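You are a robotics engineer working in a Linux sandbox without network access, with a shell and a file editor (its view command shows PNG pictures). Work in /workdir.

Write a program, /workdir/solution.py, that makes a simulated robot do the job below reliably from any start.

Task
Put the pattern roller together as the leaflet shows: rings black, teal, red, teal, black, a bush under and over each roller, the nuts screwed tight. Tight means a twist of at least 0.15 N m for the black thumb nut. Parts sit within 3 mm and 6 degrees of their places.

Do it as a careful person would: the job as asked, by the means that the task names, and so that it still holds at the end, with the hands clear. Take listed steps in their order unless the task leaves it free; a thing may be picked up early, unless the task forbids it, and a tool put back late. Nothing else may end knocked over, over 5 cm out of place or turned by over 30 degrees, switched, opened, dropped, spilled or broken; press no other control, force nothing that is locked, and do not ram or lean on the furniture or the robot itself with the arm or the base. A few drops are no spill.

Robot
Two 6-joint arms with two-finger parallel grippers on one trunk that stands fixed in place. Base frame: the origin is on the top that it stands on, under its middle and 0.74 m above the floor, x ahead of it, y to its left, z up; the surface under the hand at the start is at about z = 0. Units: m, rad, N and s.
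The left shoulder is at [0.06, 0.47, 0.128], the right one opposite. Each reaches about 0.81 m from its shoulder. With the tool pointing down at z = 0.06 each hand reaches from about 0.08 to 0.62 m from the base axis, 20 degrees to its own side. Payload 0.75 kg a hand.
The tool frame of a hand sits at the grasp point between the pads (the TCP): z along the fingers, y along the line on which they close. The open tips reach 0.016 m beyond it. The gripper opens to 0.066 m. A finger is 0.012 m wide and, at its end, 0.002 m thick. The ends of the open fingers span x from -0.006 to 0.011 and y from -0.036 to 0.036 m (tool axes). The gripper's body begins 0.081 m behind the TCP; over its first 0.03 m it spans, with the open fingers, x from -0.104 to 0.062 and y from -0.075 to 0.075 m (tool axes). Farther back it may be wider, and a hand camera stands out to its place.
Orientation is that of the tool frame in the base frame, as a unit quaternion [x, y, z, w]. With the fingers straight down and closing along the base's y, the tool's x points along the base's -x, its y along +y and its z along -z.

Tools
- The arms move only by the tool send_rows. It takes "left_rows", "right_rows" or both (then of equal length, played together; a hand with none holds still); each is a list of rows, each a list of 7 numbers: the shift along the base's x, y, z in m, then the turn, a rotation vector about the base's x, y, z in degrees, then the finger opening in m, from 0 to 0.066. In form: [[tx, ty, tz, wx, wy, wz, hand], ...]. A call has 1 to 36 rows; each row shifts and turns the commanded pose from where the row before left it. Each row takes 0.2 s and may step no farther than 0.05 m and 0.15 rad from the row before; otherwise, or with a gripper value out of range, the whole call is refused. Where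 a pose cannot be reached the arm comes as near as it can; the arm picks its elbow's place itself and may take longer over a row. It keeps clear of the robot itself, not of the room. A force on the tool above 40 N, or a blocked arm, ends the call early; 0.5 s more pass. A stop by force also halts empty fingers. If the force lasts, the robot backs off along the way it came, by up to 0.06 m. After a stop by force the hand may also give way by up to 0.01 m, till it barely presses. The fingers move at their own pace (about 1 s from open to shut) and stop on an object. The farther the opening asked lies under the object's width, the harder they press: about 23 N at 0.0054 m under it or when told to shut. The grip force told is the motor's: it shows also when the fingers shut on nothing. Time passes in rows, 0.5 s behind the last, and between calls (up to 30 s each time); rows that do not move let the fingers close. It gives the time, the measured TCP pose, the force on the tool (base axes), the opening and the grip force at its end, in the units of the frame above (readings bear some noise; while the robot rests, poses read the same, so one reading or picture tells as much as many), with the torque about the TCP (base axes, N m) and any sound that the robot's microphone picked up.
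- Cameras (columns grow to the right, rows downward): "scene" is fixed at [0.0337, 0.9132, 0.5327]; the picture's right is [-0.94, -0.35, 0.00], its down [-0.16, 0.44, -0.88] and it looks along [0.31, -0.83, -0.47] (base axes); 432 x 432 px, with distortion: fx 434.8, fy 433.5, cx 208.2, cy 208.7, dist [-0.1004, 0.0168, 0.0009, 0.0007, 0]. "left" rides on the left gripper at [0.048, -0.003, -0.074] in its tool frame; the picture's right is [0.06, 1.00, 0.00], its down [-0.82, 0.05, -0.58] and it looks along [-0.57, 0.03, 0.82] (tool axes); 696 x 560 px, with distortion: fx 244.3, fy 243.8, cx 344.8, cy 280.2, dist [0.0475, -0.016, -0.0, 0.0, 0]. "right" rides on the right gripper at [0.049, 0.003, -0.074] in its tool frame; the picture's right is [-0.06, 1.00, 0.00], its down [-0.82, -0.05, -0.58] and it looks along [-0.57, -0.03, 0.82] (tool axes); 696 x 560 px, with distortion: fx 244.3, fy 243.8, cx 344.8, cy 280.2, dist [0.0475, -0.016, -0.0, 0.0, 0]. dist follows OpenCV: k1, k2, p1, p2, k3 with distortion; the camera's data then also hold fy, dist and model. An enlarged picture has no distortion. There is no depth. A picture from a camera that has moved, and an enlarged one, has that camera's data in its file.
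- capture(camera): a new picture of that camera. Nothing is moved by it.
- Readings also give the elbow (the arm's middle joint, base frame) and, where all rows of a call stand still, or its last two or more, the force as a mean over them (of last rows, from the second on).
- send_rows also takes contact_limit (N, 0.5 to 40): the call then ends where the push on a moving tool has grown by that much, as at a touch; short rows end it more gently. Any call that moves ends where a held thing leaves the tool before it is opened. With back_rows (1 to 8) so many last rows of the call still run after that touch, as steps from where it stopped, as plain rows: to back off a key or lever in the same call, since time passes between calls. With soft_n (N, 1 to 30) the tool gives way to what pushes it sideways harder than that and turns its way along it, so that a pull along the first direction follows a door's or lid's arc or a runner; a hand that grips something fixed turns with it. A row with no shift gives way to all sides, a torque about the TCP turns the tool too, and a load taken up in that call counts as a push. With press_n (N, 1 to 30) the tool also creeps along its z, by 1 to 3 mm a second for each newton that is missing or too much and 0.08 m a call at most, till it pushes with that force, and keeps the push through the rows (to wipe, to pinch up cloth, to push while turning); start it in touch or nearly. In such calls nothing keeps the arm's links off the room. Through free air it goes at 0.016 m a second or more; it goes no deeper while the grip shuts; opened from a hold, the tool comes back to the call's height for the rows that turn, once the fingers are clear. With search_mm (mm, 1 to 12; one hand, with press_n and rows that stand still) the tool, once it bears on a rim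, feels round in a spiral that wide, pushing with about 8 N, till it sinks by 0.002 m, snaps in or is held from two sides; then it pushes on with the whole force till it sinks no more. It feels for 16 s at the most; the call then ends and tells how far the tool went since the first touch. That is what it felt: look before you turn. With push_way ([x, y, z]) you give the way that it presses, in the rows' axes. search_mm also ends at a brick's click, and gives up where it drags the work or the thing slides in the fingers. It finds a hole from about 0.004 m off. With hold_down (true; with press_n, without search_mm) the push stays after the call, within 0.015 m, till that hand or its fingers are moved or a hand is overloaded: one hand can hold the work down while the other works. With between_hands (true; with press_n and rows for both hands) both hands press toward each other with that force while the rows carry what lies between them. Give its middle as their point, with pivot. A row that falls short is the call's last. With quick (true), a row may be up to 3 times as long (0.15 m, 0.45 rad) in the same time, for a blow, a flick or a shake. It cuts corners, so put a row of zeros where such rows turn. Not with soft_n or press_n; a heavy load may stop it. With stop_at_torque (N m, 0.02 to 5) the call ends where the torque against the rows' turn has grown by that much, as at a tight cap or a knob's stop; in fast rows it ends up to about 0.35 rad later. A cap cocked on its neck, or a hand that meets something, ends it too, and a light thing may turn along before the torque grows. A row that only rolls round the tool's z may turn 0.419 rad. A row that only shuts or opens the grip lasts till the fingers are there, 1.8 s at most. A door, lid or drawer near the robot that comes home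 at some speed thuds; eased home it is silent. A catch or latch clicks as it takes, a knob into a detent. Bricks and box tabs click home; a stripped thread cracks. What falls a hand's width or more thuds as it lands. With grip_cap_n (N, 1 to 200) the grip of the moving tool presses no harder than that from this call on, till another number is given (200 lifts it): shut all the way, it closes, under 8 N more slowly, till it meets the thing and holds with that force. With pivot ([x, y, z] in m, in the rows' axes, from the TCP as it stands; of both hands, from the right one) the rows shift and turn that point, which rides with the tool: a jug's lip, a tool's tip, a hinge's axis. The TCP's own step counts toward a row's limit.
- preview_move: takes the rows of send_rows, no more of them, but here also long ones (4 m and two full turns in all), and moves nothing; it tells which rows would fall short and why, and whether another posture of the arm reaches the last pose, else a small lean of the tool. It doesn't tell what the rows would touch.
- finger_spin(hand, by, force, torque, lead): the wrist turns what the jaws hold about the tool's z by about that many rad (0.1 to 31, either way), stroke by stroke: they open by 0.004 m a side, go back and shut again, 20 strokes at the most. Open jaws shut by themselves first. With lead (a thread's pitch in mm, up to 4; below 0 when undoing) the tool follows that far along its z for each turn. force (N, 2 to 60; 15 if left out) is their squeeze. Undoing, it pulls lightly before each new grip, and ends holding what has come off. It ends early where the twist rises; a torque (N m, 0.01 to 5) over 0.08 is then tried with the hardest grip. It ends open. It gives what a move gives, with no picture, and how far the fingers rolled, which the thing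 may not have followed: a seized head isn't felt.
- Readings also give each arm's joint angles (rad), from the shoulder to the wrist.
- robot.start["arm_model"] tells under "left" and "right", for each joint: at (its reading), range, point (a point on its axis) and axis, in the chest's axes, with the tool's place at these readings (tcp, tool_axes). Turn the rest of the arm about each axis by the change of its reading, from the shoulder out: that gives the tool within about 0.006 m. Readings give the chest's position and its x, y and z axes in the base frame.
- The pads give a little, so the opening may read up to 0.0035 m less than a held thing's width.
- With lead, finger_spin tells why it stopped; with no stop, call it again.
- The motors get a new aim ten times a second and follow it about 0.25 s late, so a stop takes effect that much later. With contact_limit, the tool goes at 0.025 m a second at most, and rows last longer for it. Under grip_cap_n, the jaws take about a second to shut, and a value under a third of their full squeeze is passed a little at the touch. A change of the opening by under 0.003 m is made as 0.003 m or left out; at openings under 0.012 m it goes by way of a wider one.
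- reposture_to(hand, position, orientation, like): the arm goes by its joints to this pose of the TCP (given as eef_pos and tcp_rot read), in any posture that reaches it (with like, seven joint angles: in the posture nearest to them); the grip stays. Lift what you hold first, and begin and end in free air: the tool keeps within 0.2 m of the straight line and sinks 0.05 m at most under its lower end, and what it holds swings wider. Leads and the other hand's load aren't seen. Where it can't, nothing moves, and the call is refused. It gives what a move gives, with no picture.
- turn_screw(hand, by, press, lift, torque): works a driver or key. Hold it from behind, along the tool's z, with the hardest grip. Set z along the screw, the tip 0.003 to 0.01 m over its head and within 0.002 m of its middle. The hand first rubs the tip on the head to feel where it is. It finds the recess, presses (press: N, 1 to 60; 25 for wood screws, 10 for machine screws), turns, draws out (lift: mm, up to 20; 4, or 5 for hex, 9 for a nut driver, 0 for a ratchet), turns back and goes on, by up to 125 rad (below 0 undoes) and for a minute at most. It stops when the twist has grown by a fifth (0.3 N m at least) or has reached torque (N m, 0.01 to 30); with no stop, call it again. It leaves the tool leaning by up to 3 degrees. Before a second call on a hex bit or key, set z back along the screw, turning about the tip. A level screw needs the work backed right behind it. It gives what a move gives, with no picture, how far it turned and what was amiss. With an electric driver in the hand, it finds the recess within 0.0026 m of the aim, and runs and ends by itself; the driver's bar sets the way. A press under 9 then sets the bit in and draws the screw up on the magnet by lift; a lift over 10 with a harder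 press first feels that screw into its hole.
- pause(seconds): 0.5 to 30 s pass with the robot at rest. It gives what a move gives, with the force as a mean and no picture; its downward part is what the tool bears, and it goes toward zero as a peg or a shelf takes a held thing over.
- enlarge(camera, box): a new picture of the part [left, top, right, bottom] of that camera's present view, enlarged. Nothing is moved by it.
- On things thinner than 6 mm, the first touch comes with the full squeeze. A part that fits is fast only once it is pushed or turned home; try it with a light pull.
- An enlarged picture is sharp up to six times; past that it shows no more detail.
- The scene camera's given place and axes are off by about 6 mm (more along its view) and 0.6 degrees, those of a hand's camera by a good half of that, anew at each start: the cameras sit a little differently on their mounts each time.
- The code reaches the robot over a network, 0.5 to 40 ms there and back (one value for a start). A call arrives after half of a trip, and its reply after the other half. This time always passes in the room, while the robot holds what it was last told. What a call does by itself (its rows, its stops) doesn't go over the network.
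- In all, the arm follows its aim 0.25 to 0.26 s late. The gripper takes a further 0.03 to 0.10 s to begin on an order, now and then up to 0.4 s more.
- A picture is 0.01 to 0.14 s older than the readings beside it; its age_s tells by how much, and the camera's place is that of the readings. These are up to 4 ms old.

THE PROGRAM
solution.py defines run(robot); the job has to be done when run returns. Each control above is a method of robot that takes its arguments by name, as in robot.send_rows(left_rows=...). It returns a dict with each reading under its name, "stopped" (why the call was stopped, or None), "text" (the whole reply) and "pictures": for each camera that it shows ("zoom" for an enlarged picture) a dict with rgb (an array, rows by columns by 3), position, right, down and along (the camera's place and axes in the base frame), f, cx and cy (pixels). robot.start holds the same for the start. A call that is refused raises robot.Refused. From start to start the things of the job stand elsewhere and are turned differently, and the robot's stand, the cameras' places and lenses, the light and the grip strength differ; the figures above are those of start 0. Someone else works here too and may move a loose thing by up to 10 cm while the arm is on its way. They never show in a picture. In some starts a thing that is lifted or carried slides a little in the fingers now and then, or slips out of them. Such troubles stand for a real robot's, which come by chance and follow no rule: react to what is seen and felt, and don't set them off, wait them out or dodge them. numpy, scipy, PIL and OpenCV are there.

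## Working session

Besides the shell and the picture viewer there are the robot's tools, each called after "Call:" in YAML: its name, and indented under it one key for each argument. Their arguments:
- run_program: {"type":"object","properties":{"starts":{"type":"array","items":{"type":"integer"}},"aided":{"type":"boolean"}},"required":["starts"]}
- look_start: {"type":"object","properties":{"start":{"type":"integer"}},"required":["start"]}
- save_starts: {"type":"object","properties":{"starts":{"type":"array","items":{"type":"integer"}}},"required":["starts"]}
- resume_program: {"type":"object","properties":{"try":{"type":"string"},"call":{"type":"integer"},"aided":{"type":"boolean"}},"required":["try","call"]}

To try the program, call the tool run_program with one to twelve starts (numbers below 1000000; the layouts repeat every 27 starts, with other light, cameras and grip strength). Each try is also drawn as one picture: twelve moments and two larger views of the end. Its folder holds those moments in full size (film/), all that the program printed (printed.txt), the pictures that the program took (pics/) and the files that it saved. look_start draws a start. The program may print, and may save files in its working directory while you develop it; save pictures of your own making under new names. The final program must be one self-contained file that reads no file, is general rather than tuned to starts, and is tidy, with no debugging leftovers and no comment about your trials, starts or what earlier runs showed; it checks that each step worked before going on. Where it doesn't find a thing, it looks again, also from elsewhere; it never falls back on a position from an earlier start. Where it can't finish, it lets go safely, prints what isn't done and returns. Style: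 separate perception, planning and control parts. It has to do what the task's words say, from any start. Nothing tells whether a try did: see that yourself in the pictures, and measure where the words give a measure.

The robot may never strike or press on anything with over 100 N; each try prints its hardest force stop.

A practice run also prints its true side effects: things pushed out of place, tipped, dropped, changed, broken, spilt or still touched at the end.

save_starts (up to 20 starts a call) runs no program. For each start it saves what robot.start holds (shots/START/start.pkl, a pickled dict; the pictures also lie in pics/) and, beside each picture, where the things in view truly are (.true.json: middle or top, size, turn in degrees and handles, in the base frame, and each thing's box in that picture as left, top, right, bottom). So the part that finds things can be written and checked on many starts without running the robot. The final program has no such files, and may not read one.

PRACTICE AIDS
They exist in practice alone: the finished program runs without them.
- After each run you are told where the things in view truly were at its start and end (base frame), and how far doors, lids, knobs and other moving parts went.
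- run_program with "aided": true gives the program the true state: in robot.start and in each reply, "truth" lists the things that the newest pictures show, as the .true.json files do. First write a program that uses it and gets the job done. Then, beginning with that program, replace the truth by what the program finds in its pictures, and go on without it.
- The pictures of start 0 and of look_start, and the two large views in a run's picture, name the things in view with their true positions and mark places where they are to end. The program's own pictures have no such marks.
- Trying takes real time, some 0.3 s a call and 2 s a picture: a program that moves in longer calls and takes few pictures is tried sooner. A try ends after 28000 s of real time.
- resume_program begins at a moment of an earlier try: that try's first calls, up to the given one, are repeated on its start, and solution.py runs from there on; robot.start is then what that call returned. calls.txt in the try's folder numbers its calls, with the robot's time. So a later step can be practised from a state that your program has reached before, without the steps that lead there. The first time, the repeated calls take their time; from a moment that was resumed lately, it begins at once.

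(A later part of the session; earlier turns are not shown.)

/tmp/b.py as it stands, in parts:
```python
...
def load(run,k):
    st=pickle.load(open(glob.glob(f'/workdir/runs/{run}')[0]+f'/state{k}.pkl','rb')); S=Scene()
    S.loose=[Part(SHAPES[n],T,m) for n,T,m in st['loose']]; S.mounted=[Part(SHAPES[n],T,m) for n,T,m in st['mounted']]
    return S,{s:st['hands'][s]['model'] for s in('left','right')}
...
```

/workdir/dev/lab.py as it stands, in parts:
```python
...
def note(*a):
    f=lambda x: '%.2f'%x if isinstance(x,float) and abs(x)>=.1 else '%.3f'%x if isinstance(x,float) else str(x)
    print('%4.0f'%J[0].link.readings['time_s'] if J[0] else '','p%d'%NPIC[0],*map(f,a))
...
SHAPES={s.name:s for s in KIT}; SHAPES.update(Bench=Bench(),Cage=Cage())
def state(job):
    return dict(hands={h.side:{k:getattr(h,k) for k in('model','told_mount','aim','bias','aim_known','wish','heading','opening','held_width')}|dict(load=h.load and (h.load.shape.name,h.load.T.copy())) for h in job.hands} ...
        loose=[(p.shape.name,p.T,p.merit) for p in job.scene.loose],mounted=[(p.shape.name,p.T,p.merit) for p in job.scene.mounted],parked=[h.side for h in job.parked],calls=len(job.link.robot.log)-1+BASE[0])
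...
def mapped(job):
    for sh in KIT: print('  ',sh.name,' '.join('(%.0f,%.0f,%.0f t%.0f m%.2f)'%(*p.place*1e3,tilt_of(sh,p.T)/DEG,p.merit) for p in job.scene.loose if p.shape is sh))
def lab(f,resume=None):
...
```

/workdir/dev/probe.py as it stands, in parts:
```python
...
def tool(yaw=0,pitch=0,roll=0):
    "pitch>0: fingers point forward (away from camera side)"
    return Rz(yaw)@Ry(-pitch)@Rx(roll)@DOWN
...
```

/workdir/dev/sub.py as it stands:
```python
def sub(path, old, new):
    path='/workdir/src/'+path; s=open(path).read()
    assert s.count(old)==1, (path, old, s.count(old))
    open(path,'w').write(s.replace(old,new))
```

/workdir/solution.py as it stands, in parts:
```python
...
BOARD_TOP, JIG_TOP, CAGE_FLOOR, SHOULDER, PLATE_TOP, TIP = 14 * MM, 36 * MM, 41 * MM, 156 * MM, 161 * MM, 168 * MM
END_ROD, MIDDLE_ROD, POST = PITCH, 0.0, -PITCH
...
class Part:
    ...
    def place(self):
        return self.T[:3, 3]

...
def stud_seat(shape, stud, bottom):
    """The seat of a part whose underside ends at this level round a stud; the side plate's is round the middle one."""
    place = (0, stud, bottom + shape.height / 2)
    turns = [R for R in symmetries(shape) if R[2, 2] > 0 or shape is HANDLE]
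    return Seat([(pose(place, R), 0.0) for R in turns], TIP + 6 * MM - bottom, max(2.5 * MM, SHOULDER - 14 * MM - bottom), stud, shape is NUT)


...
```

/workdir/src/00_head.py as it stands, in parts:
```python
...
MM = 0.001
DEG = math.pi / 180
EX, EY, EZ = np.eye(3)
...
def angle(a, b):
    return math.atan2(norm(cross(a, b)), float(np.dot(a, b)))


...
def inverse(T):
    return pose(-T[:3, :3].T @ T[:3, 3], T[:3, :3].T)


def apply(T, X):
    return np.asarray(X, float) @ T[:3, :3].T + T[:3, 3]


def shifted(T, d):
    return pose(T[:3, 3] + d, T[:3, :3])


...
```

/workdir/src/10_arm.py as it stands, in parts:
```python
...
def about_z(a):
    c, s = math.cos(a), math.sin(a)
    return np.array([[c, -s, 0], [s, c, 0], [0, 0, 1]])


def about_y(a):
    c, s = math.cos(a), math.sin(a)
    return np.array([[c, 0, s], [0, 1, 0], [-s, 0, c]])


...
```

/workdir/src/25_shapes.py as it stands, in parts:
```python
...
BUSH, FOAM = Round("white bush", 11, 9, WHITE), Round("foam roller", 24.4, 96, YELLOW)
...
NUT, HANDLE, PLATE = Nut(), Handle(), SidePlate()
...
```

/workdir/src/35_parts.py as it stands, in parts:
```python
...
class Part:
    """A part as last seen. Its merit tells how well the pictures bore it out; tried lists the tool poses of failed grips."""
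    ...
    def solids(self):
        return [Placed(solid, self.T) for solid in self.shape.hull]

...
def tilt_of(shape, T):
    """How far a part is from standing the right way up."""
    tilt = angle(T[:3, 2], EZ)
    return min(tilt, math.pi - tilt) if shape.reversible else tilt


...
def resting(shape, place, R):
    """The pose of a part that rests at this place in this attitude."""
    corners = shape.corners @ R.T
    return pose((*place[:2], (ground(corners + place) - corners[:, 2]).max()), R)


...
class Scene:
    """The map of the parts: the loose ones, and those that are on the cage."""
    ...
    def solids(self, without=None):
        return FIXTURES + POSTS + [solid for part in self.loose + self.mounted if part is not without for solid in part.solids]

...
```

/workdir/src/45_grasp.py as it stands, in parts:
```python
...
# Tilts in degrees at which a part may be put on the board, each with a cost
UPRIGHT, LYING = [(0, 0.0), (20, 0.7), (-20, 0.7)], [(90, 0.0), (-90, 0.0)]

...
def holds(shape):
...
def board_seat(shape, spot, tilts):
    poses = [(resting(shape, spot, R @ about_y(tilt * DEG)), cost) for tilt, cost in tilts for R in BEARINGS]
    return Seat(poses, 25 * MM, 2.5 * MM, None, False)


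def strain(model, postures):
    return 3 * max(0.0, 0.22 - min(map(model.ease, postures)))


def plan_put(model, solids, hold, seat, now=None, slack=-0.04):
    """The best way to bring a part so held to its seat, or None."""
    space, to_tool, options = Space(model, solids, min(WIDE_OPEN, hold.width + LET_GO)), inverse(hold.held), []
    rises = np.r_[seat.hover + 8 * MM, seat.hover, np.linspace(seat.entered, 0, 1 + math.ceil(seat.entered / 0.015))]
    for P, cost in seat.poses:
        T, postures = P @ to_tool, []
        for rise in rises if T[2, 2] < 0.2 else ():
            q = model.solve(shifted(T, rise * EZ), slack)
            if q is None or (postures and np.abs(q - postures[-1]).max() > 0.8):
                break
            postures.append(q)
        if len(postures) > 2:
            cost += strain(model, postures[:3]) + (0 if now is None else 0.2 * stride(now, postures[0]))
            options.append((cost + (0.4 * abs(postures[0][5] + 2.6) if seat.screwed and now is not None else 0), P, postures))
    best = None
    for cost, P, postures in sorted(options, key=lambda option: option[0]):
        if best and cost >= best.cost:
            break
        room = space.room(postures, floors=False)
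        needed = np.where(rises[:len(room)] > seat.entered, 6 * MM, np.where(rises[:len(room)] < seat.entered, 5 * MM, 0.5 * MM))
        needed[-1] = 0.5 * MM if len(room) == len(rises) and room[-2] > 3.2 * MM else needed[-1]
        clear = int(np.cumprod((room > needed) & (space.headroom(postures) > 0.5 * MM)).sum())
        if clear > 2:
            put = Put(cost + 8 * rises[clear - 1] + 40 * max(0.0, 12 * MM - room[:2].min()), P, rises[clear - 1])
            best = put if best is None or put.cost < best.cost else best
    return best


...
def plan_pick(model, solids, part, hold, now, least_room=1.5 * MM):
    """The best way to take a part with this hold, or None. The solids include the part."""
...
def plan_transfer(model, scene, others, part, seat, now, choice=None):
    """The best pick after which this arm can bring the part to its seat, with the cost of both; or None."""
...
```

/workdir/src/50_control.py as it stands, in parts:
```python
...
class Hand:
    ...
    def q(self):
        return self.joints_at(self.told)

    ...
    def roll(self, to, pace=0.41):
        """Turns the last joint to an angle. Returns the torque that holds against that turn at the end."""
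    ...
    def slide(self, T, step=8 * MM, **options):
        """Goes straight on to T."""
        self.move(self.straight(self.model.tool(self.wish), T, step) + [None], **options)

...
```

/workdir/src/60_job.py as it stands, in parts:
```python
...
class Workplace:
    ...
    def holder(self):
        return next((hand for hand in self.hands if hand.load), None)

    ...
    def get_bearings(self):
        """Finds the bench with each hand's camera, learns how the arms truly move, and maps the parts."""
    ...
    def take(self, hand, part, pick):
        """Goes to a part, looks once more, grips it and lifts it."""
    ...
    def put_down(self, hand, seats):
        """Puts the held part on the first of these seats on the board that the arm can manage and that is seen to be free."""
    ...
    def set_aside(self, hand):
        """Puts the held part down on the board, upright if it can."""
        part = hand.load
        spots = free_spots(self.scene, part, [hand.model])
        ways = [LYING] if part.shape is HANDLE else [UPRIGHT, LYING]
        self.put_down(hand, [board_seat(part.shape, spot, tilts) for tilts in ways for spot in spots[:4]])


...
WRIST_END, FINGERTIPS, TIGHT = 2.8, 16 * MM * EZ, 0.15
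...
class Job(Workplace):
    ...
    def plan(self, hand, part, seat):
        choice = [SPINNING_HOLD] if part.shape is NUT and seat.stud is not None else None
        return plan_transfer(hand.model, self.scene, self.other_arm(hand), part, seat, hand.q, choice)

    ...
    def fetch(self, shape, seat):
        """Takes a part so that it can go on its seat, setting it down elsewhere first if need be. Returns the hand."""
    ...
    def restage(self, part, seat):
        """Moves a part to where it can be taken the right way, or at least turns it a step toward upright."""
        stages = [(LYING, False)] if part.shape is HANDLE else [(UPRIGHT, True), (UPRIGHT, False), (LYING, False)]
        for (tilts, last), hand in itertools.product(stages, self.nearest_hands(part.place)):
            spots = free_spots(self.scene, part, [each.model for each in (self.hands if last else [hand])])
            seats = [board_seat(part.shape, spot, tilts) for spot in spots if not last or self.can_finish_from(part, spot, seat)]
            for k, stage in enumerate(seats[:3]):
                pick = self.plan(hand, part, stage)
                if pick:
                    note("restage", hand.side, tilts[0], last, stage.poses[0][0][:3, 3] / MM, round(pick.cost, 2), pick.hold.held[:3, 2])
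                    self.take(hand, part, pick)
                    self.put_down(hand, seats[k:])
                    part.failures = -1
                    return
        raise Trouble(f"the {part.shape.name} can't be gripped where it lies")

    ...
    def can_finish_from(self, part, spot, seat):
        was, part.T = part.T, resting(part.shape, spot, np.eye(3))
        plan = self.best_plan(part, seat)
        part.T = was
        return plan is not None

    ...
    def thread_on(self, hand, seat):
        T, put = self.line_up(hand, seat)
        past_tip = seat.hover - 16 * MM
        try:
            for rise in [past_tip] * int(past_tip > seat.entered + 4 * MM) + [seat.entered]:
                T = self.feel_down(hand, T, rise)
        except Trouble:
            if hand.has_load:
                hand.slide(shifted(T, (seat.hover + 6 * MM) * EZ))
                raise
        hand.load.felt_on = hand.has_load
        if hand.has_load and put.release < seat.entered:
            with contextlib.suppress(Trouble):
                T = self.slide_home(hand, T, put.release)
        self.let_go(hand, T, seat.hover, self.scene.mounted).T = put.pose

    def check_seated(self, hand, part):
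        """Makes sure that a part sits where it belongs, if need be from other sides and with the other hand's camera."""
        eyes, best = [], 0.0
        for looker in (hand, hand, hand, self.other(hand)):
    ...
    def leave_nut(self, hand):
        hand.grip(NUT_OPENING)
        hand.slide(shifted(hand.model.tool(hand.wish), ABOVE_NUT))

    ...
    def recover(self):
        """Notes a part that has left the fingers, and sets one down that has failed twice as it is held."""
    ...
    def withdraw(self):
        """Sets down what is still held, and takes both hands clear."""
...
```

```bash
cd /workdir && cat src/50_control.py; cat src/30_sight.py; cat dev/mv.py
```

```text
# ======================================================================================
# Control: one arm with its gripper and camera
# ======================================================================================

class Link:
    """The robot, with its newest readings."""

    def __init__(self, robot):
        self.robot, self.readings = robot, dict(robot.start)

    def call(self, name, **arguments):
        try:
            reply = getattr(self.robot, name)(**arguments)
        except self.robot.Refused as refusal:
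            raise Trouble(f"{name} was refused: {refusal}")
        self.readings.update({key: value for key, value in reply.items() if key != "pictures"})
        return reply


class Hand:
    """The joints are soft, so their aims have to lead them by what friction and weight take."""

    FRICTION = np.array([0.005, 0.010, 0.009, 0.003, 0.003, 0.0065])
    SAG_PER_LEVER = np.array([0, 0.035, 0.010, 0.05, 0.02, 0])
    RUN_UP = np.array([0.010, 0.012, 0.016, 0.02, 0.025, 0.03])

    def __init__(self, link, side):
        self.link, self.side = link, side
        start = link.robot.start
        self.chain = Chain(start["arm_model"][side], np.array(start["chest position"]))
        self.told_mount = inverse(self.told) @ View(start["pictures"][side]).told
        self.model = Kinematics(self.chain, self.told_mount)
        self.first_view = self.view_of(start["pictures"][side])
        self.lens = copy.copy(self.first_view)
        self.opening, self.load, self.held_width, self.idle_twists = WIDE_OPEN, None, 0.0, []
        self.forget_aim()

    def reading(self, name):
        return self.link.readings[f"{self.side}_{name}"]

    @property
    def told(self):
        return pose(self.reading("eef_pos"), Rotation.from_quat(self.reading("tcp_rot")).as_matrix())

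    @property
    def width(self):
        return self.reading("width")

    @property
    def has_load(self):
        return self.load is not None and self.width > 0.6 * self.held_width

    def joints_at(self, told):
        read = np.array(self.reading("joint angles"))[MOVING_JOINTS] * self.chain.signs
        q = self.chain.solve(told, read)
        return q if q is not None and np.abs(q - read).max() < 0.15 else read

    @property
    def q(self):
        return self.joints_at(self.told)

    @property
    def tool(self):
        return self.model.tool(self.q)

    def aim_for(self, q):
        points, axes = self.chain.axes(q)
        levers = (axes * np.cross(apply(self.chain.forward(q), (0, 0, -0.11)) - points, EZ)).sum(1)
        return nudged(self.chain.forward(q + self.FRICTION * self.heading + self.SAG_PER_LEVER * levers), self.bias)

    def forget_aim(self):
        """After a stop the robot aims at about where it stands."""
        self.wish, self.heading, self.bias = self.q, np.zeros(6), np.zeros(6)
        self.aim, self.aim_known = self.aim_for(self.wish), False

    def fix_aim(self):
        """In free air, tells the robot its aim outright. Where it refuses, the next chance is taken."""
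        if not self.aim_known:
            with contextlib.suppress(Trouble):
                self.link.call("reposture_to", hand=self.side, position=self.aim[:3, 3].tolist(), like=list(self.reading("joint angles")),
                               orientation=Rotation.from_matrix(self.aim[:3, :3]).as_quat().tolist())
                self.aim_known = True

    def trim(self, gain):
        """At rest in free air, takes up what the arm still lags behind."""
        self.wish = self.q
        self.bias = self.bias + gain * gap(self.aim_for(self.wish), self.aim)

    def send(self, postures, opening=None, **options):
        """Plays a row for each posture (None: stand still), more for a long step. Tells whether all were played."""
        self.opening = self.opening if opening is None else float(np.clip(opening, 0, WIDE_OPEN))
        steps = []
        for q in postures:
            step = np.zeros(6)
            if q is not None:
                self.heading, self.wish = np.clip(self.heading + (q - self.wish) / 0.001, -1, 1), q
                step = gap(self.aim, self.aim_for(q))
                self.aim = nudged(self.aim, step)
            count = 1 + int(max(norm(step[:3]) / 0.049, norm(step[3:]) / 0.148))
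            steps += [step / count] * count
        return self.play(steps, **options)

    def play(self, steps, **options):
        for first in range(0, len(steps), 36):
            rows = [[*map(float, step[:3]), *map(float, step[3:] / DEG), self.opening] for step in steps[first:first + 36]]
            reply = self.link.call("send_rows", **{f"{self.side}_rows": rows}, **options)
            if reply["stopped"] or any("out of reach" in key for key in reply):
                self.forget_aim()
                return False
        return True

    def roll(self, to, pace=0.41):
        """Turns the last joint to an angle. Returns the torque that holds against that turn at the end."""
        by = to - self.wish[5]
        count, step = 1 + int(abs(by) / pace), np.r_[0, 0, 0, by * self.aim[:3, 2]]
        self.aim, self.wish = nudged(self.aim, step), np.r_[self.wish[:5], to]
        if not self.play([step / count] * count):
            raise Trouble(f"the {self.side} wrist was held up: {self.link.readings['stopped'] or 'out of reach'}")
        return -math.copysign(1, by) * float(self.told[:3, 2] @ self.reading("torque"))

    def move(self, postures, opening=None, **options):
        if not self.send(postures, opening, **options):
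            raise Trouble(f"the {self.side} arm was held up: {self.link.readings['stopped'] or 'out of reach'}")

    def grip(self, opening, **options):
        self.send([None], opening, **options)
        return self.width

    def posture(self, T):
        q = self.model.solve(T, slack=0.035)
        if q is None:
            raise Trouble(f"the {self.side} hand can't reach there")
        return q

    def straight(self, start, end, step):
        """Postures along a straight way between two tool poses."""
        way = gap(start, end)
        count = 1 + int(max(norm(way[:3]), 0.3 * norm(way[3:])) / step)
        return [self.posture(nudged(start, way * (i + 1) / count)) for i in range(count)]

    def swing_to(self, stops, opening=None):
        """Goes by way of these postures, pausing at each."""
        postures = []
        for a, b in zip([self.q, *stops], stops):
            postures += [*way_through([a, b], 0.04), None]
        self.move(postures, opening)
        self.fix_aim()
        self.trim(0.5)

    def slide(self, T, step=8 * MM, **options):
        """Goes straight on to T."""
        self.move(self.straight(self.model.tool(self.wish), T, step) + [None], **options)

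    def rub(self, T, reach, bearings):
        """Strokes to and fro through T, level, along each of these bearings."""
        strokes = [shifted(T, share * reach * about_z(bearing)[:, 0]) for bearing in bearings for share in (1, 1, 0.3, -0.3, -1, -1, 0)]
        self.move([self.posture(there) for there in strokes] + [None])

    def settle(self, T, tolerance, way=-EZ, point=(0, 0, 0)):
        """Brings a point of the tool to rest at T along the way given, so that friction holds every joint back alike each time."""
        q, bias = self.posture(T), self.bias
        change = self.posture(shifted(T, 4 * MM * way)) - q
        signs = np.where(np.abs(change) > 3e-4, np.sign(change), np.sign(q - self.q + 1e-9))
        for attempt in range(11):
            self.move([q - signs * self.RUN_UP * share for share in (1, 1, 0.5, 0)] + [None])
            miss = apply(self.tool, point) - apply(T, point)
            across = norm(miss - (miss @ way) * way)
            if across < tolerance + 0.018 * MM * attempt ** 2 and abs(miss @ way) < 2 * MM + tolerance:
                break
            if attempt and across > 6.5 * MM:
                self.bias = bias
                raise Trouble(f"the {self.side} hand is held back")
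            self.trim(1.0 if attempt == 0 else 0.6)
        self.wish = q
        note("settled", attempt, across / MM, miss @ way / MM)

    def look(self, points=None, finest=0.15 * MM):
        """A picture: the whole one, or one enlarged to show these points with pixels no finer than that."""
        zoom = 1.0
        if points is not None:
            self.lens.T = self.model.camera(self.q)
            uv, pixel = np.clip(self.lens.project(points), 0, self.lens.size), self.lens.pixel_size(points.mean(0))
            zoom = min(pixel / finest, *(self.lens.size / (np.ptp(uv, axis=0) + 24 * MM / pixel)))
        if zoom < 1.2:
            picture = self.link.call("capture", camera=self.side)["pictures"][self.side]
        else:
            half = self.lens.size / zoom / 2
            middle = np.clip((uv.min(0) + uv.max(0)) / 2, half, self.lens.size - half)
            box = [int(v) for v in (*(middle - half), *(middle + half))]
            picture = self.link.call("enlarge", camera=self.side, box=box)["pictures"]["zoom"]
        return self.view_of(picture)

    def present_lens(self):
        """The lens with what the fingers hide at their present opening."""
        lens = copy.copy(self.lens)
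        lens.T, lens.free = self.model.mount, np.ones_like(lens.free)
        Fingers(self.width).mask(lens, pose())
        return lens

    def view_of(self, picture):
        view = View(picture)
        view.hand, view.opening = self, self.width
        view.q = self.joints_at(view.told @ inverse(self.told_mount))
        view.T = self.model.camera(view.q)
        Fingers(view.opening).mask(view, self.model.tool(view.q))
        return view


# ======================================================================================
# Perception: where the cameras are
# ======================================================================================

def patches(view, mask, level, least):
    """The connected patches of a mask with so many pixels at least, each as their places on a level."""
    count, labels, stats, _ = cv2.connectedComponentsWithStats(mask.astype(np.uint8) & view.free)
    for label in range(1, count):
        x, y, width, height, area = stats[label]
        if area >= least:
            uv = np.argwhere(labels[y:y + height, x:x + width] == label)[:, ::-1] + (x, y)
            yield view.on_level(uv[::1 + len(uv) // 600], level)


def extent(X):
    """Middle, long direction, length and width of points on a level."""
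    (x, y), (a, b), turned = cv2.minAreaRect((X[:, :2] / MM).astype(np.float32))
    bearing = turned * DEG + (0 if a > b else math.pi / 2)
    return np.array([x * MM, y * MM, X[0, 2]]), bearing, max(a, b) * MM, min(a, b) * MM


def plate_guesses(view, level):
    """Poses of the blue patches that could be side plates."""
    for threshold in (0.33, 0.16):
        blue = cv2.morphologyEx((view.log @ np.float32(BLUE) > threshold).astype(np.uint8), cv2.MORPH_CLOSE, np.ones((7, 7)))
        for X in patches(view, blue, level, 100):
            middle, bearing, length, width = extent(X)
            if 0.09 < length < 0.2 and 0.025 < width < 0.07:
                yield pose(middle, about_z(wrap(2 * (bearing - math.pi / 2)) / 2))


def reaches_for(view, covariance, place):
    """Search widths in pixels, from what this doubt about a pose calls for down to a few."""
    blur = math.sqrt(np.trace(covariance[:3, :3])) / view.pixel_size(place)
    blur += math.sqrt(np.trace(covariance[3:, 3:])) * view.focal[0]
    return [r for r in (40, 24, 13, 7) if r < 2.2 * blur] + [4, 3]


def fit_bench(view, T, covariance, screens=()):
    prior, reaches = np.linalg.inv(covariance), reaches_for(view, covariance, T[:3, 3])
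    coarse = fit_shape([view], Bench(cage=False), T, prior, [r for r in reaches if r > 7], screens, pivot=view.eye)
    return fit_shape([view], Bench(), coarse.T, prior, [r for r in reaches if r <= 7], screens, T, view.eye)


def find_bench(view):
    """The bench's pose in a view whose own pose is only roughly known, or None."""
    fits = [fit_bench(view, shifted(guess, -CAGE_FLOOR * EZ) @ pose(R=about_z(flip)), np.linalg.inv(spread(0.015, 0.05)))
            for guess in plate_guesses(view, CAGE_FLOOR) for flip in (0, math.pi)]
    best = max(fits, key=lambda fit: fit.score * min(fit.count, 150), default=None)
    return best if best and best.score > 0.5 and best.count > 80 else None


def register(view, screens=()):
    """Corrects a hand view's pose by the bench that it shows, and teaches that to the arm's model."""
    model = view.hand.model
    view.T = model.camera(view.q)
    fit = fit_bench(view, pose(), 2 * model.doubt(view.q), screens)
    if (fit.score < 0.5 or fit.count < 30) and len(model.samples) < 4:
        fit = find_bench(view) or fit
    if fit.score < 0.5 or fit.count < 30:
        return False
    view.T = inverse(fit.T) @ view.T
    model.learn(view.q, view.T, 2 * fit.information)
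    return True


def fit_cage(view, screens):
    """The cage's pose as a close view has it. A stud shows several rims, so the fit is begun from all round as well."""
    prior = np.linalg.inv(2 * view.hand.model.doubt(view.q))
    reaches = [r for r in (24, 13, 7) if r * view.pixel_size(TIP * EZ) < 4 * MM] + [4, 3]
    fits = [fit_shape([view], Cage(), pose(), prior, reaches, screens, pivot=view.eye)]
    fits += [fit_shape([view], Cage(), pose(start), prior, [4, 3, 3], screens, pose(), view.eye)
             for start in [(0, 0, 0), *revolved([(1.5 * MM, 0)], 8), *revolved([(2.8 * MM, 0)], 8)]]
    return max(fits, key=lambda fit: fit.score - 25 * norm(apply(fit.T, TIP * EZ) - TIP * EZ))


def find_mount(views, told_mount):
    """The camera's pose in the tool frame, from where the fingers show in its pictures."""
    mounts = []
    for view in views:
        local = copy.copy(view)
        local.T, local.free = told_mount, np.ones_like(view.free)
        fit = fit_shape([local], Fingers(view.opening), pose(), spread(6 * MM, 0.004), [30, 15, 6, 3], pivot=local.eye)
        if fit.score > 0.6:
            mounts.append(gap(told_mount, inverse(fit.T) @ told_mount))
    return nudged(told_mount, np.median(mounts, axis=0)) if mounts else told_mount
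"mv.py RUN idx,idx cols scale gain : montage of the program's pictures with the best fits drawn"
import sys; sys.path.insert(0,'/workdir/dev')
from lab import *
from mont import mont
def loadpic(path):
    P=json.load(open(path[:-4]+'.json')); P['rgb']=np.array(Image.open(path).convert('RGB')); return P
def files_of(run): return [f for f in sorted(glob.glob(run+'/pics/*.png'),key=lambda f:int(os.path.basename(f).split('_')[0])) if not os.path.basename(f).startswith('000_')]
def getview(run,n,V):
    v=View(loadpic(files_of(run)[-len(V):][n-1])); d=V[n]; v.T=d['T']; v.q=d['q']; v.opening=d['opening']; Fingers(v.opening).mask(v,v.T@inverse(d['mount'])); v.info=d; return v
if __name__=='__main__':
    run=sorted(glob.glob(f'/workdir/runs/{sys.argv[1]}*'))[0]; V,F=pickle.load(open(run+'/views.pkl','rb')); fs=[]; os.makedirs('/tmp/o',exist_ok=True)
    for n in map(int,sys.argv[2].split(',')):
        v=getview(run,abs(n),V); img=(255*(v.rgb/255)**.7).astype(np.uint8)
        for key,(sc,c,T,T0) in [x for x in F.get(n,{}).items() if x[0][0] in SHAPES]:
            img=draw(v,SHAPES[key[0]],v.T@T,img); u=np.clip(v.project(apply(v.T@T,[0,0,0])),20,(640,540)).astype(int); cv2.putText(img,'%s %.2f'%(key[0][:3],sc),tuple(map(int,u)),0,.55,(0,255,255),2)
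        fs.append(f'/tmp/o/p{n}.png'); Image.fromarray(img).save(fs[-1])
    mont(fs,'/workdir/pics/m.png',int(sys.argv[3]) if len(sys.argv)>3 else 3,float(sys.argv[4]) if len(sys.argv)>4 else .7,float(sys.argv[5]) if len(sys.argv)>5 else 1)
```

```bash
cd /workdir && cat > dev/t196.py <<'E'
import sys; sys.path.insert(0,'/workdir/dev')
from lab import *
st=pickle.load(open('/workdir/runs/035_start196/state14.pkl','rb'))
S=Scene(); S.loose=[Part(SHAPES[n],T,m) for n,T,m in st['loose']]; S.mounted=[Part(SHAPES[n],T,m) for n,T,m in st['mounted']]
part=S.loose[0]; m=st['hands']['right']['model']; now=st['hands']['right']['wish']; print(len(S.loose),part.place*1e3,part.T[:3,2]*10)
seat=board_seat(NUT,np.array([-.12,-.04,.03]),UPRIGHT)
for h in holds(NUT):
    p=plan_pick(m,S.solids(),part,h,now); q=plan_put(m,S.solids(part),h,seat)
    print((inverse(h.held)[:3,2]*10).round(),(inverse(h.held)[:3,3]*1e3).round(),'%.2f'%h.cost,p and '%.2f'%p.cost,q and '%.2f tilt %.0f rel %.1f'%(q.cost,tilt_of(NUT,q.pose)/DEG,q.release*1e3))
E
python dev/t196.py
```

```text
1 [ 120.  -280.    25.7] [8.7 5.  0. ]
[-5.  0.  9.] [  3.   0. -16.] 1.35 None None
[-6.  0.  8.] [  5.   0. -15.] 1.27 None None
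[-8.  0.  6.] [  6.   0. -14.] 1.18 None None
[-9.  0.  5.] [  8.   0. -13.] 1.09 None None
[-9.  0.  3.] [  9.   0. -12.] 1.00 0.45 None
[-10.   0.   2.] [ 10.   0. -10.] 0.92 0.15 None
[-10.   0.  -0.] [11.  0. -8.] 0.83 0.35 None
[-10.   0.  -2.] [11.  0. -6.] 0.74 0.49 None
[-9.  0. -3.] [11.  0. -4.] 0.65 0.93 None
[-9.  0. -5.] [11.  0. -2.] 0.57 None 0.86 tilt 20 rel 0.0
[-8.  0. -6.] [10.  0.  4.] 0.48 None 0.12 tilt 0 rel 2.5
[-6.  0. -8.] [9. 0. 5.] 0.39 None 0.10 tilt 0 rel 0.0
[-5.  0. -9.] [8. 0. 7.] 0.31 None 0.00 tilt 0 rel 0.0
[-3.  0. -9.] [7. 0. 7.] 0.22 None 0.00 tilt 0 rel 0.0
[ -2.   0. -10.] [5. 0. 8.] 0.13 None 0.00 tilt 0 rel 0.0
[  0.   0. -10.] [3. 0. 8.] 0.04 None 0.00 tilt 0 rel 0.0
[  2.   0. -10.] [1. 0. 9.] 0.04 None 0.00 tilt 0 rel 0.0
[ 3.  0. -9.] [-1.  0.  9.] 0.13 None 0.00 tilt 0 rel 0.0
[ 5.  0. -9.] [-3.  0. 10.] 0.22 None 0.00 tilt 0 rel 0.0
[ 6.  0. -8.] [-5.  0.  9.] 0.31 None 0.00 tilt 0 rel 0.0
[ 8.  0. -6.] [-6.  0.  8.] 0.39 None 0.12 tilt 0 rel 0.0
[ 9.  0. -5.] [-8.  0.  3.] 0.48 None 0.70 tilt 20 rel 0.0
[ 9.  0. -3.] [-9.  0.  2.] 0.57 0.48 0.82 tilt 20 rel 0.0
[10.  0. -2.] [-10.   0.  -0.] 0.65 0.06 0.72 tilt 20 rel 2.5
[10.  0. -0.] [-11.   0.  -2.] 0.74 0.06 None
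[10.  0.  2.] [-11.   0.  -4.] 0.83 0.06 None
[9. 0. 3.] [-11.   0.  -6.] 0.92 0.06 None
[9. 0. 5.] [-11.   0.  -8.] 1.00 None None
[8. 0. 6.] [-10.   0. -10.] 1.09 None None
[6. 0. 8.] [ -9.   0. -11.] 1.18 None None
[5. 0. 9.] [ -8.   0. -13.] 1.27 None None
[10. -3. -0.] [-11.  -0.   0.] 3.00 0.06 None
[10. -3. -0.] [-10.   6.   0.] 3.00 0.06 None
[10.  0. -0.] [-11.  -3.   0.] 3.00 0.06 None
[10.  0. -0.] [-11.   3.   0.] 3.00 0.06 None
[10.  3. -0.] [-10.  -6.   0.] 3.00 0.06 None
[10.  3. -0.] [-11.   0.   0.] 3.00 0.06 None
```

```bash
cd /workdir && cat >> dev/t196.py <<'E'
print(apply(m.base,m.chain.shoulder)*1e3)
for spot in [(.12,-.28,.03),(0,-.2,.03),(-.1,-.14,.03)]:
  out=''
  for b in range(0,360,30):
    part.T=resting(NUT,np.array(spot),about_z(b*DEG)@about_y(90*DEG)); p=plan_transfer(m,S,[],part,seat,now)
    out+=' %d:%s'%(b,p and '%.2f/%.0f'%(p.cost,angle(inverse(p.hold.held)[:3,2],-EZ)/DEG))
  print(spot,out)
E
python dev/t196.py | tail -4
```

```text
[-264.4 -513.8  125.9]
(0.12, -0.28, 0.03)  0:1.44/80 30:1.44/80 60:1.26/60 90:0.59/50 120:0.68/50 150:0.67/50 180:0.57/40 210:1.56/80 240:0.65/40 270:0.56/40 300:0.56/40 330:0.39/40
(0, -0.2, 0.03)  0:0.59/40 30:None 60:None 90:None 120:None 150:None 180:None 210:None 240:None 270:0.89/40 300:0.56/40 330:0.57/40
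(-0.1, -0.14, 0.03)  0:None 30:None 60:1.54/80 90:1.45/80 120:0.60/40 150:1.46/80 180:0.41/30 210:0.40/40 240:1.54/80 270:0.82/40 300:1.53/80 330:None
```

```bash
cd /workdir && cat dev/sub.py && python - <<'E'
import sys; sys.path.insert(0,'dev')
from sub import sub
sub('45_grasp.py','''UPRIGHT, LYING = [(0, 0.0), (20, 0.7), (-20, 0.7)], [(90, 0.0), (-90, 0.0)]''','''UPRIGHT, TIPPED, LYING = [(0, 0.0), (20, 0.7), (-20, 0.7)], [(29, 0.0), (-29, 0.0)], [(90, 0.0), (-90, 0.0)]''')
sub('45_grasp.py','''        for rise in rises if T[2, 2] < 0.2 else ():''','''        for rise in rises if T[2, 2] < (-0.96 if seat.screwed else 0.2) else ():''')
sub('45_grasp.py','''def strain(model, postures):''','''def ways_to_stand(shape):
    """The tilts from which a part that is let go comes to stand upright, the better ones first."""
    return [] if shape is HANDLE else [UPRIGHT] if shape is FOAM else [UPRIGHT, TIPPED]


def strain(model, postures):''')
sub('60_job.py','''        ways = [LYING] if part.shape is HANDLE else [UPRIGHT, LYING]
        self.put_down(hand, [board_seat(part.shape, spot, tilts) for tilts in ways for spot in spots[:4]])''','''        self.put_down(hand, [board_seat(part.shape, spot, tilts) for tilts in [*ways_to_stand(part.shape), LYING] for spot in spots[:4]])''')
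sub('60_job.py','''            seats = [board_seat(part.shape, spot, tilts) for spot in spots if not last or self.can_finish_from(part, spot, seat)]
            for k, stage in enumerate(seats[:3]):
                pick = self.plan(hand, part, stage)
                if pick:
                    note("restage", hand.side, tilts[0], last, stage.poses[0][0][:3, 3] / MM, round(pick.cost, 2), pick.hold.held[:3, 2])
                    self.take(hand, part, pick)
                    self.put_down(hand, seats[k:])
''','''            spots = [spot for spot in spots if not last or self.can_finish_from(part, spot, seat)]
            for k, spot in enumerate(spots[:3]):
                pick = self.plan(hand, part, board_seat(part.shape, spot, tilts))
                if pick:
                    note("restage", hand.side, tilts[0], last, spot / MM, round(pick.cost, 2), pick.hold.held[:3, 2])
                    self.take(hand, part, pick)
                    ways = [LYING] if tilts is LYING else ways_to_stand(part.shape)
                    self.put_down(hand, [board_seat(part.shape, spot, way) for spot in spots[k:] for way in ways])
''')
sub('60_job.py','''        except Trouble:
            with contextlib.suppress(Trouble):
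                hand.roll(-WRIST_END - 0.1, 0.25)
            hand.slide(shifted(hand.model.tool(hand.wish), 20 * MM * EZ), 4 * MM)
            raise
        hand.load, part.T = None, put.pose
        self.scene.mounted.append(part)
        self.leave_nut(hand)
        return foot
''','''        except Trouble:
            if hand.has_load:
                with contextlib.suppress(Trouble):
                    hand.roll(-WRIST_END - 0.1, 0.25)
                hand.slide(shifted(hand.model.tool(hand.wish), 20 * MM * EZ), 4 * MM)
            raise
        finally:
            if caught or not hand.has_load:
                hand.load, part.T = None, put.pose
                self.scene.mounted.append(part)
                self.leave_nut(hand)
        return foot
''')
E
grep -n "def start_nut" -A 28 src/60_job.py; grep -n "left the tool" runs/03[1-5]*/out.txt | cut -c1-200
```

```text
def sub(path, old, new):
    path='/workdir/src/'+path; s=open(path).read()
    assert s.count(old)==1, (path, old, s.count(old))
    open(path,'w').write(s.replace(old,new))
439:    def start_nut(self, hand, seat):
440-        """Presses the held nut on its stud, gives it the first turn, and lets go if it has caught. Returns the middle of its seat."""
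441-        T, put = self.line_up(hand, seat)
442-        part, foot = hand.load, apply(T @ hand.load.T, -NUT.height / 2 * EZ)
443-        hand.slide(shifted(T, 2 * MM * EZ), 3 * MM)
444-        note("on stud", (apply(hand.tool @ part.T, -NUT.height / 2 * EZ) - foot) / MM, hand.q[5])
445-        try:
446-            hand.roll(WRIST_END, 0.25)
447-            note("started", (apply(hand.tool, FINGERTIPS) - foot) / MM)
448-            if not self.has_caught(hand, seat.stud):
449-                raise Trouble("the thumb nut has missed its stud")
450-        except Trouble:
451-            if hand.has_load:
452-                with contextlib.suppress(Trouble):
453-                    hand.roll(-WRIST_END - 0.1, 0.25)
454-                hand.slide(shifted(hand.model.tool(hand.wish), 20 * MM * EZ), 4 * MM)
455-            raise
456-        finally:
457-            if caught or not hand.has_load:
458-                hand.load, part.T = None, put.pose
459-                self.scene.mounted.append(part)
460-                self.leave_nut(hand)
461-        return foot
462-
463-    def leave_nut(self, hand):
464-        hand.grip(NUT_OPENING)
465-        hand.slide(shifted(hand.model.tool(hand.wish), ABOVE_NUT))
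466-
467-    def return_to_nut(self, hand, part):
runs/031_start141/out.txt:216:handle, square post: the right arm was held up: stopped in row 6 (right hand): the held thing left the tool; the commanded pose is now the measured one
runs/031_start153/out.txt:269:thumb nut, square post: the right wrist was held up: stopped in row 1 (right hand): the held thing left the tool; the commanded pose is now the measured one
runs/031_start153/out.txt:273:thumb nut, square post: the right wrist was held up: stopped in row 1 (right hand): the held thing left the tool; the commanded pose is now the measured one
runs/032_start136/out.txt:107:lab.Trouble: the right wrist was held up: stopped in row 21 (right hand): the held thing left the tool; the commanded pose is now the measured one
runs/033_start165/out.txt:238:handle, square post: the right arm was held up: stopped in row 5 (right hand): the held thing left the tool; the commanded pose is now the measured one
runs/033_start168/out.txt:312:thumb nut, end rod: the left wrist was held up: stopped in row 1 (left hand): the held thing left the tool; the commanded pose is now the measured one
runs/034_start158/out.txt:76:going over the nuts: the left wrist was held up: stopped in row 1 (left hand): the held thing left the tool; the commanded pose is now the measured one
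runs/035_start196/out.txt:436:thumb nut, square post: the right wrist was held up: stopped in row 7 (right hand): the held thing left the tool; the commanded pose is now the measured one
```

```bash
cd /workdir && python - <<'E'
import sys; sys.path.insert(0,'dev')
from sub import sub
sub('60_job.py','''                hand.slide(shifted(hand.model.tool(hand.wish), 20 * MM * EZ), 4 * MM)
            raise
        finally:
            if caught or not hand.has_load:
                hand.load, part.T = None, put.pose
                self.scene.mounted.append(part)
                self.leave_nut(hand)
        return foot
''','''                hand.slide(shifted(hand.model.tool(hand.wish), 20 * MM * EZ), 4 * MM)
            else:
                self.leave_on_stud(hand, put)
            raise
        self.leave_on_stud(hand, put)
        return foot

    def leave_on_stud(self, hand, put):
        """Notes a nut as on its stud, where one that slipped out of the fingers is looked for first as well."""
        part, hand.load = hand.load, None
        part.T = put.pose
        self.scene.mounted.append(part)
        self.leave_nut(hand)
''')
E
cat > dev/nut_stub.py <<'E'
import sys; sys.path.insert(0,'/workdir/dev')
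from lab import *
def main(job):
    job.get_bearings(); mapped(job)
    for p in list(job.scene.loose):
        if p.shape is NUT and tilt_of(NUT,p.T)<20*DEG and p.place[2]>.019: job.scene.loose.remove(p); job.scene.mounted.append(p)
    pickle.dump(state(job),open('state0.pkl','wb')); note('step 0 call',state(job)['calls'])
    try:
        while len(job.scene.mounted)<3:
            for job.attempt in range(3):
                try:
                    h=job.holder() or job.fetch(NUT,stud_seat(NUT,POST,PLATE_TOP)); note('GOT',h.side,inverse(h.load.T)[:3,2]); p=h.load; job.set_aside(h)
                    job.scene.loose.remove(p); job.scene.mounted.append(p); break
                except Trouble as t: print(t); job.recover()
            else: break
    finally: job.withdraw()
run=lab(main)
E
cp dev/nut_stub.py solution.py
```

```text
(no output)
```

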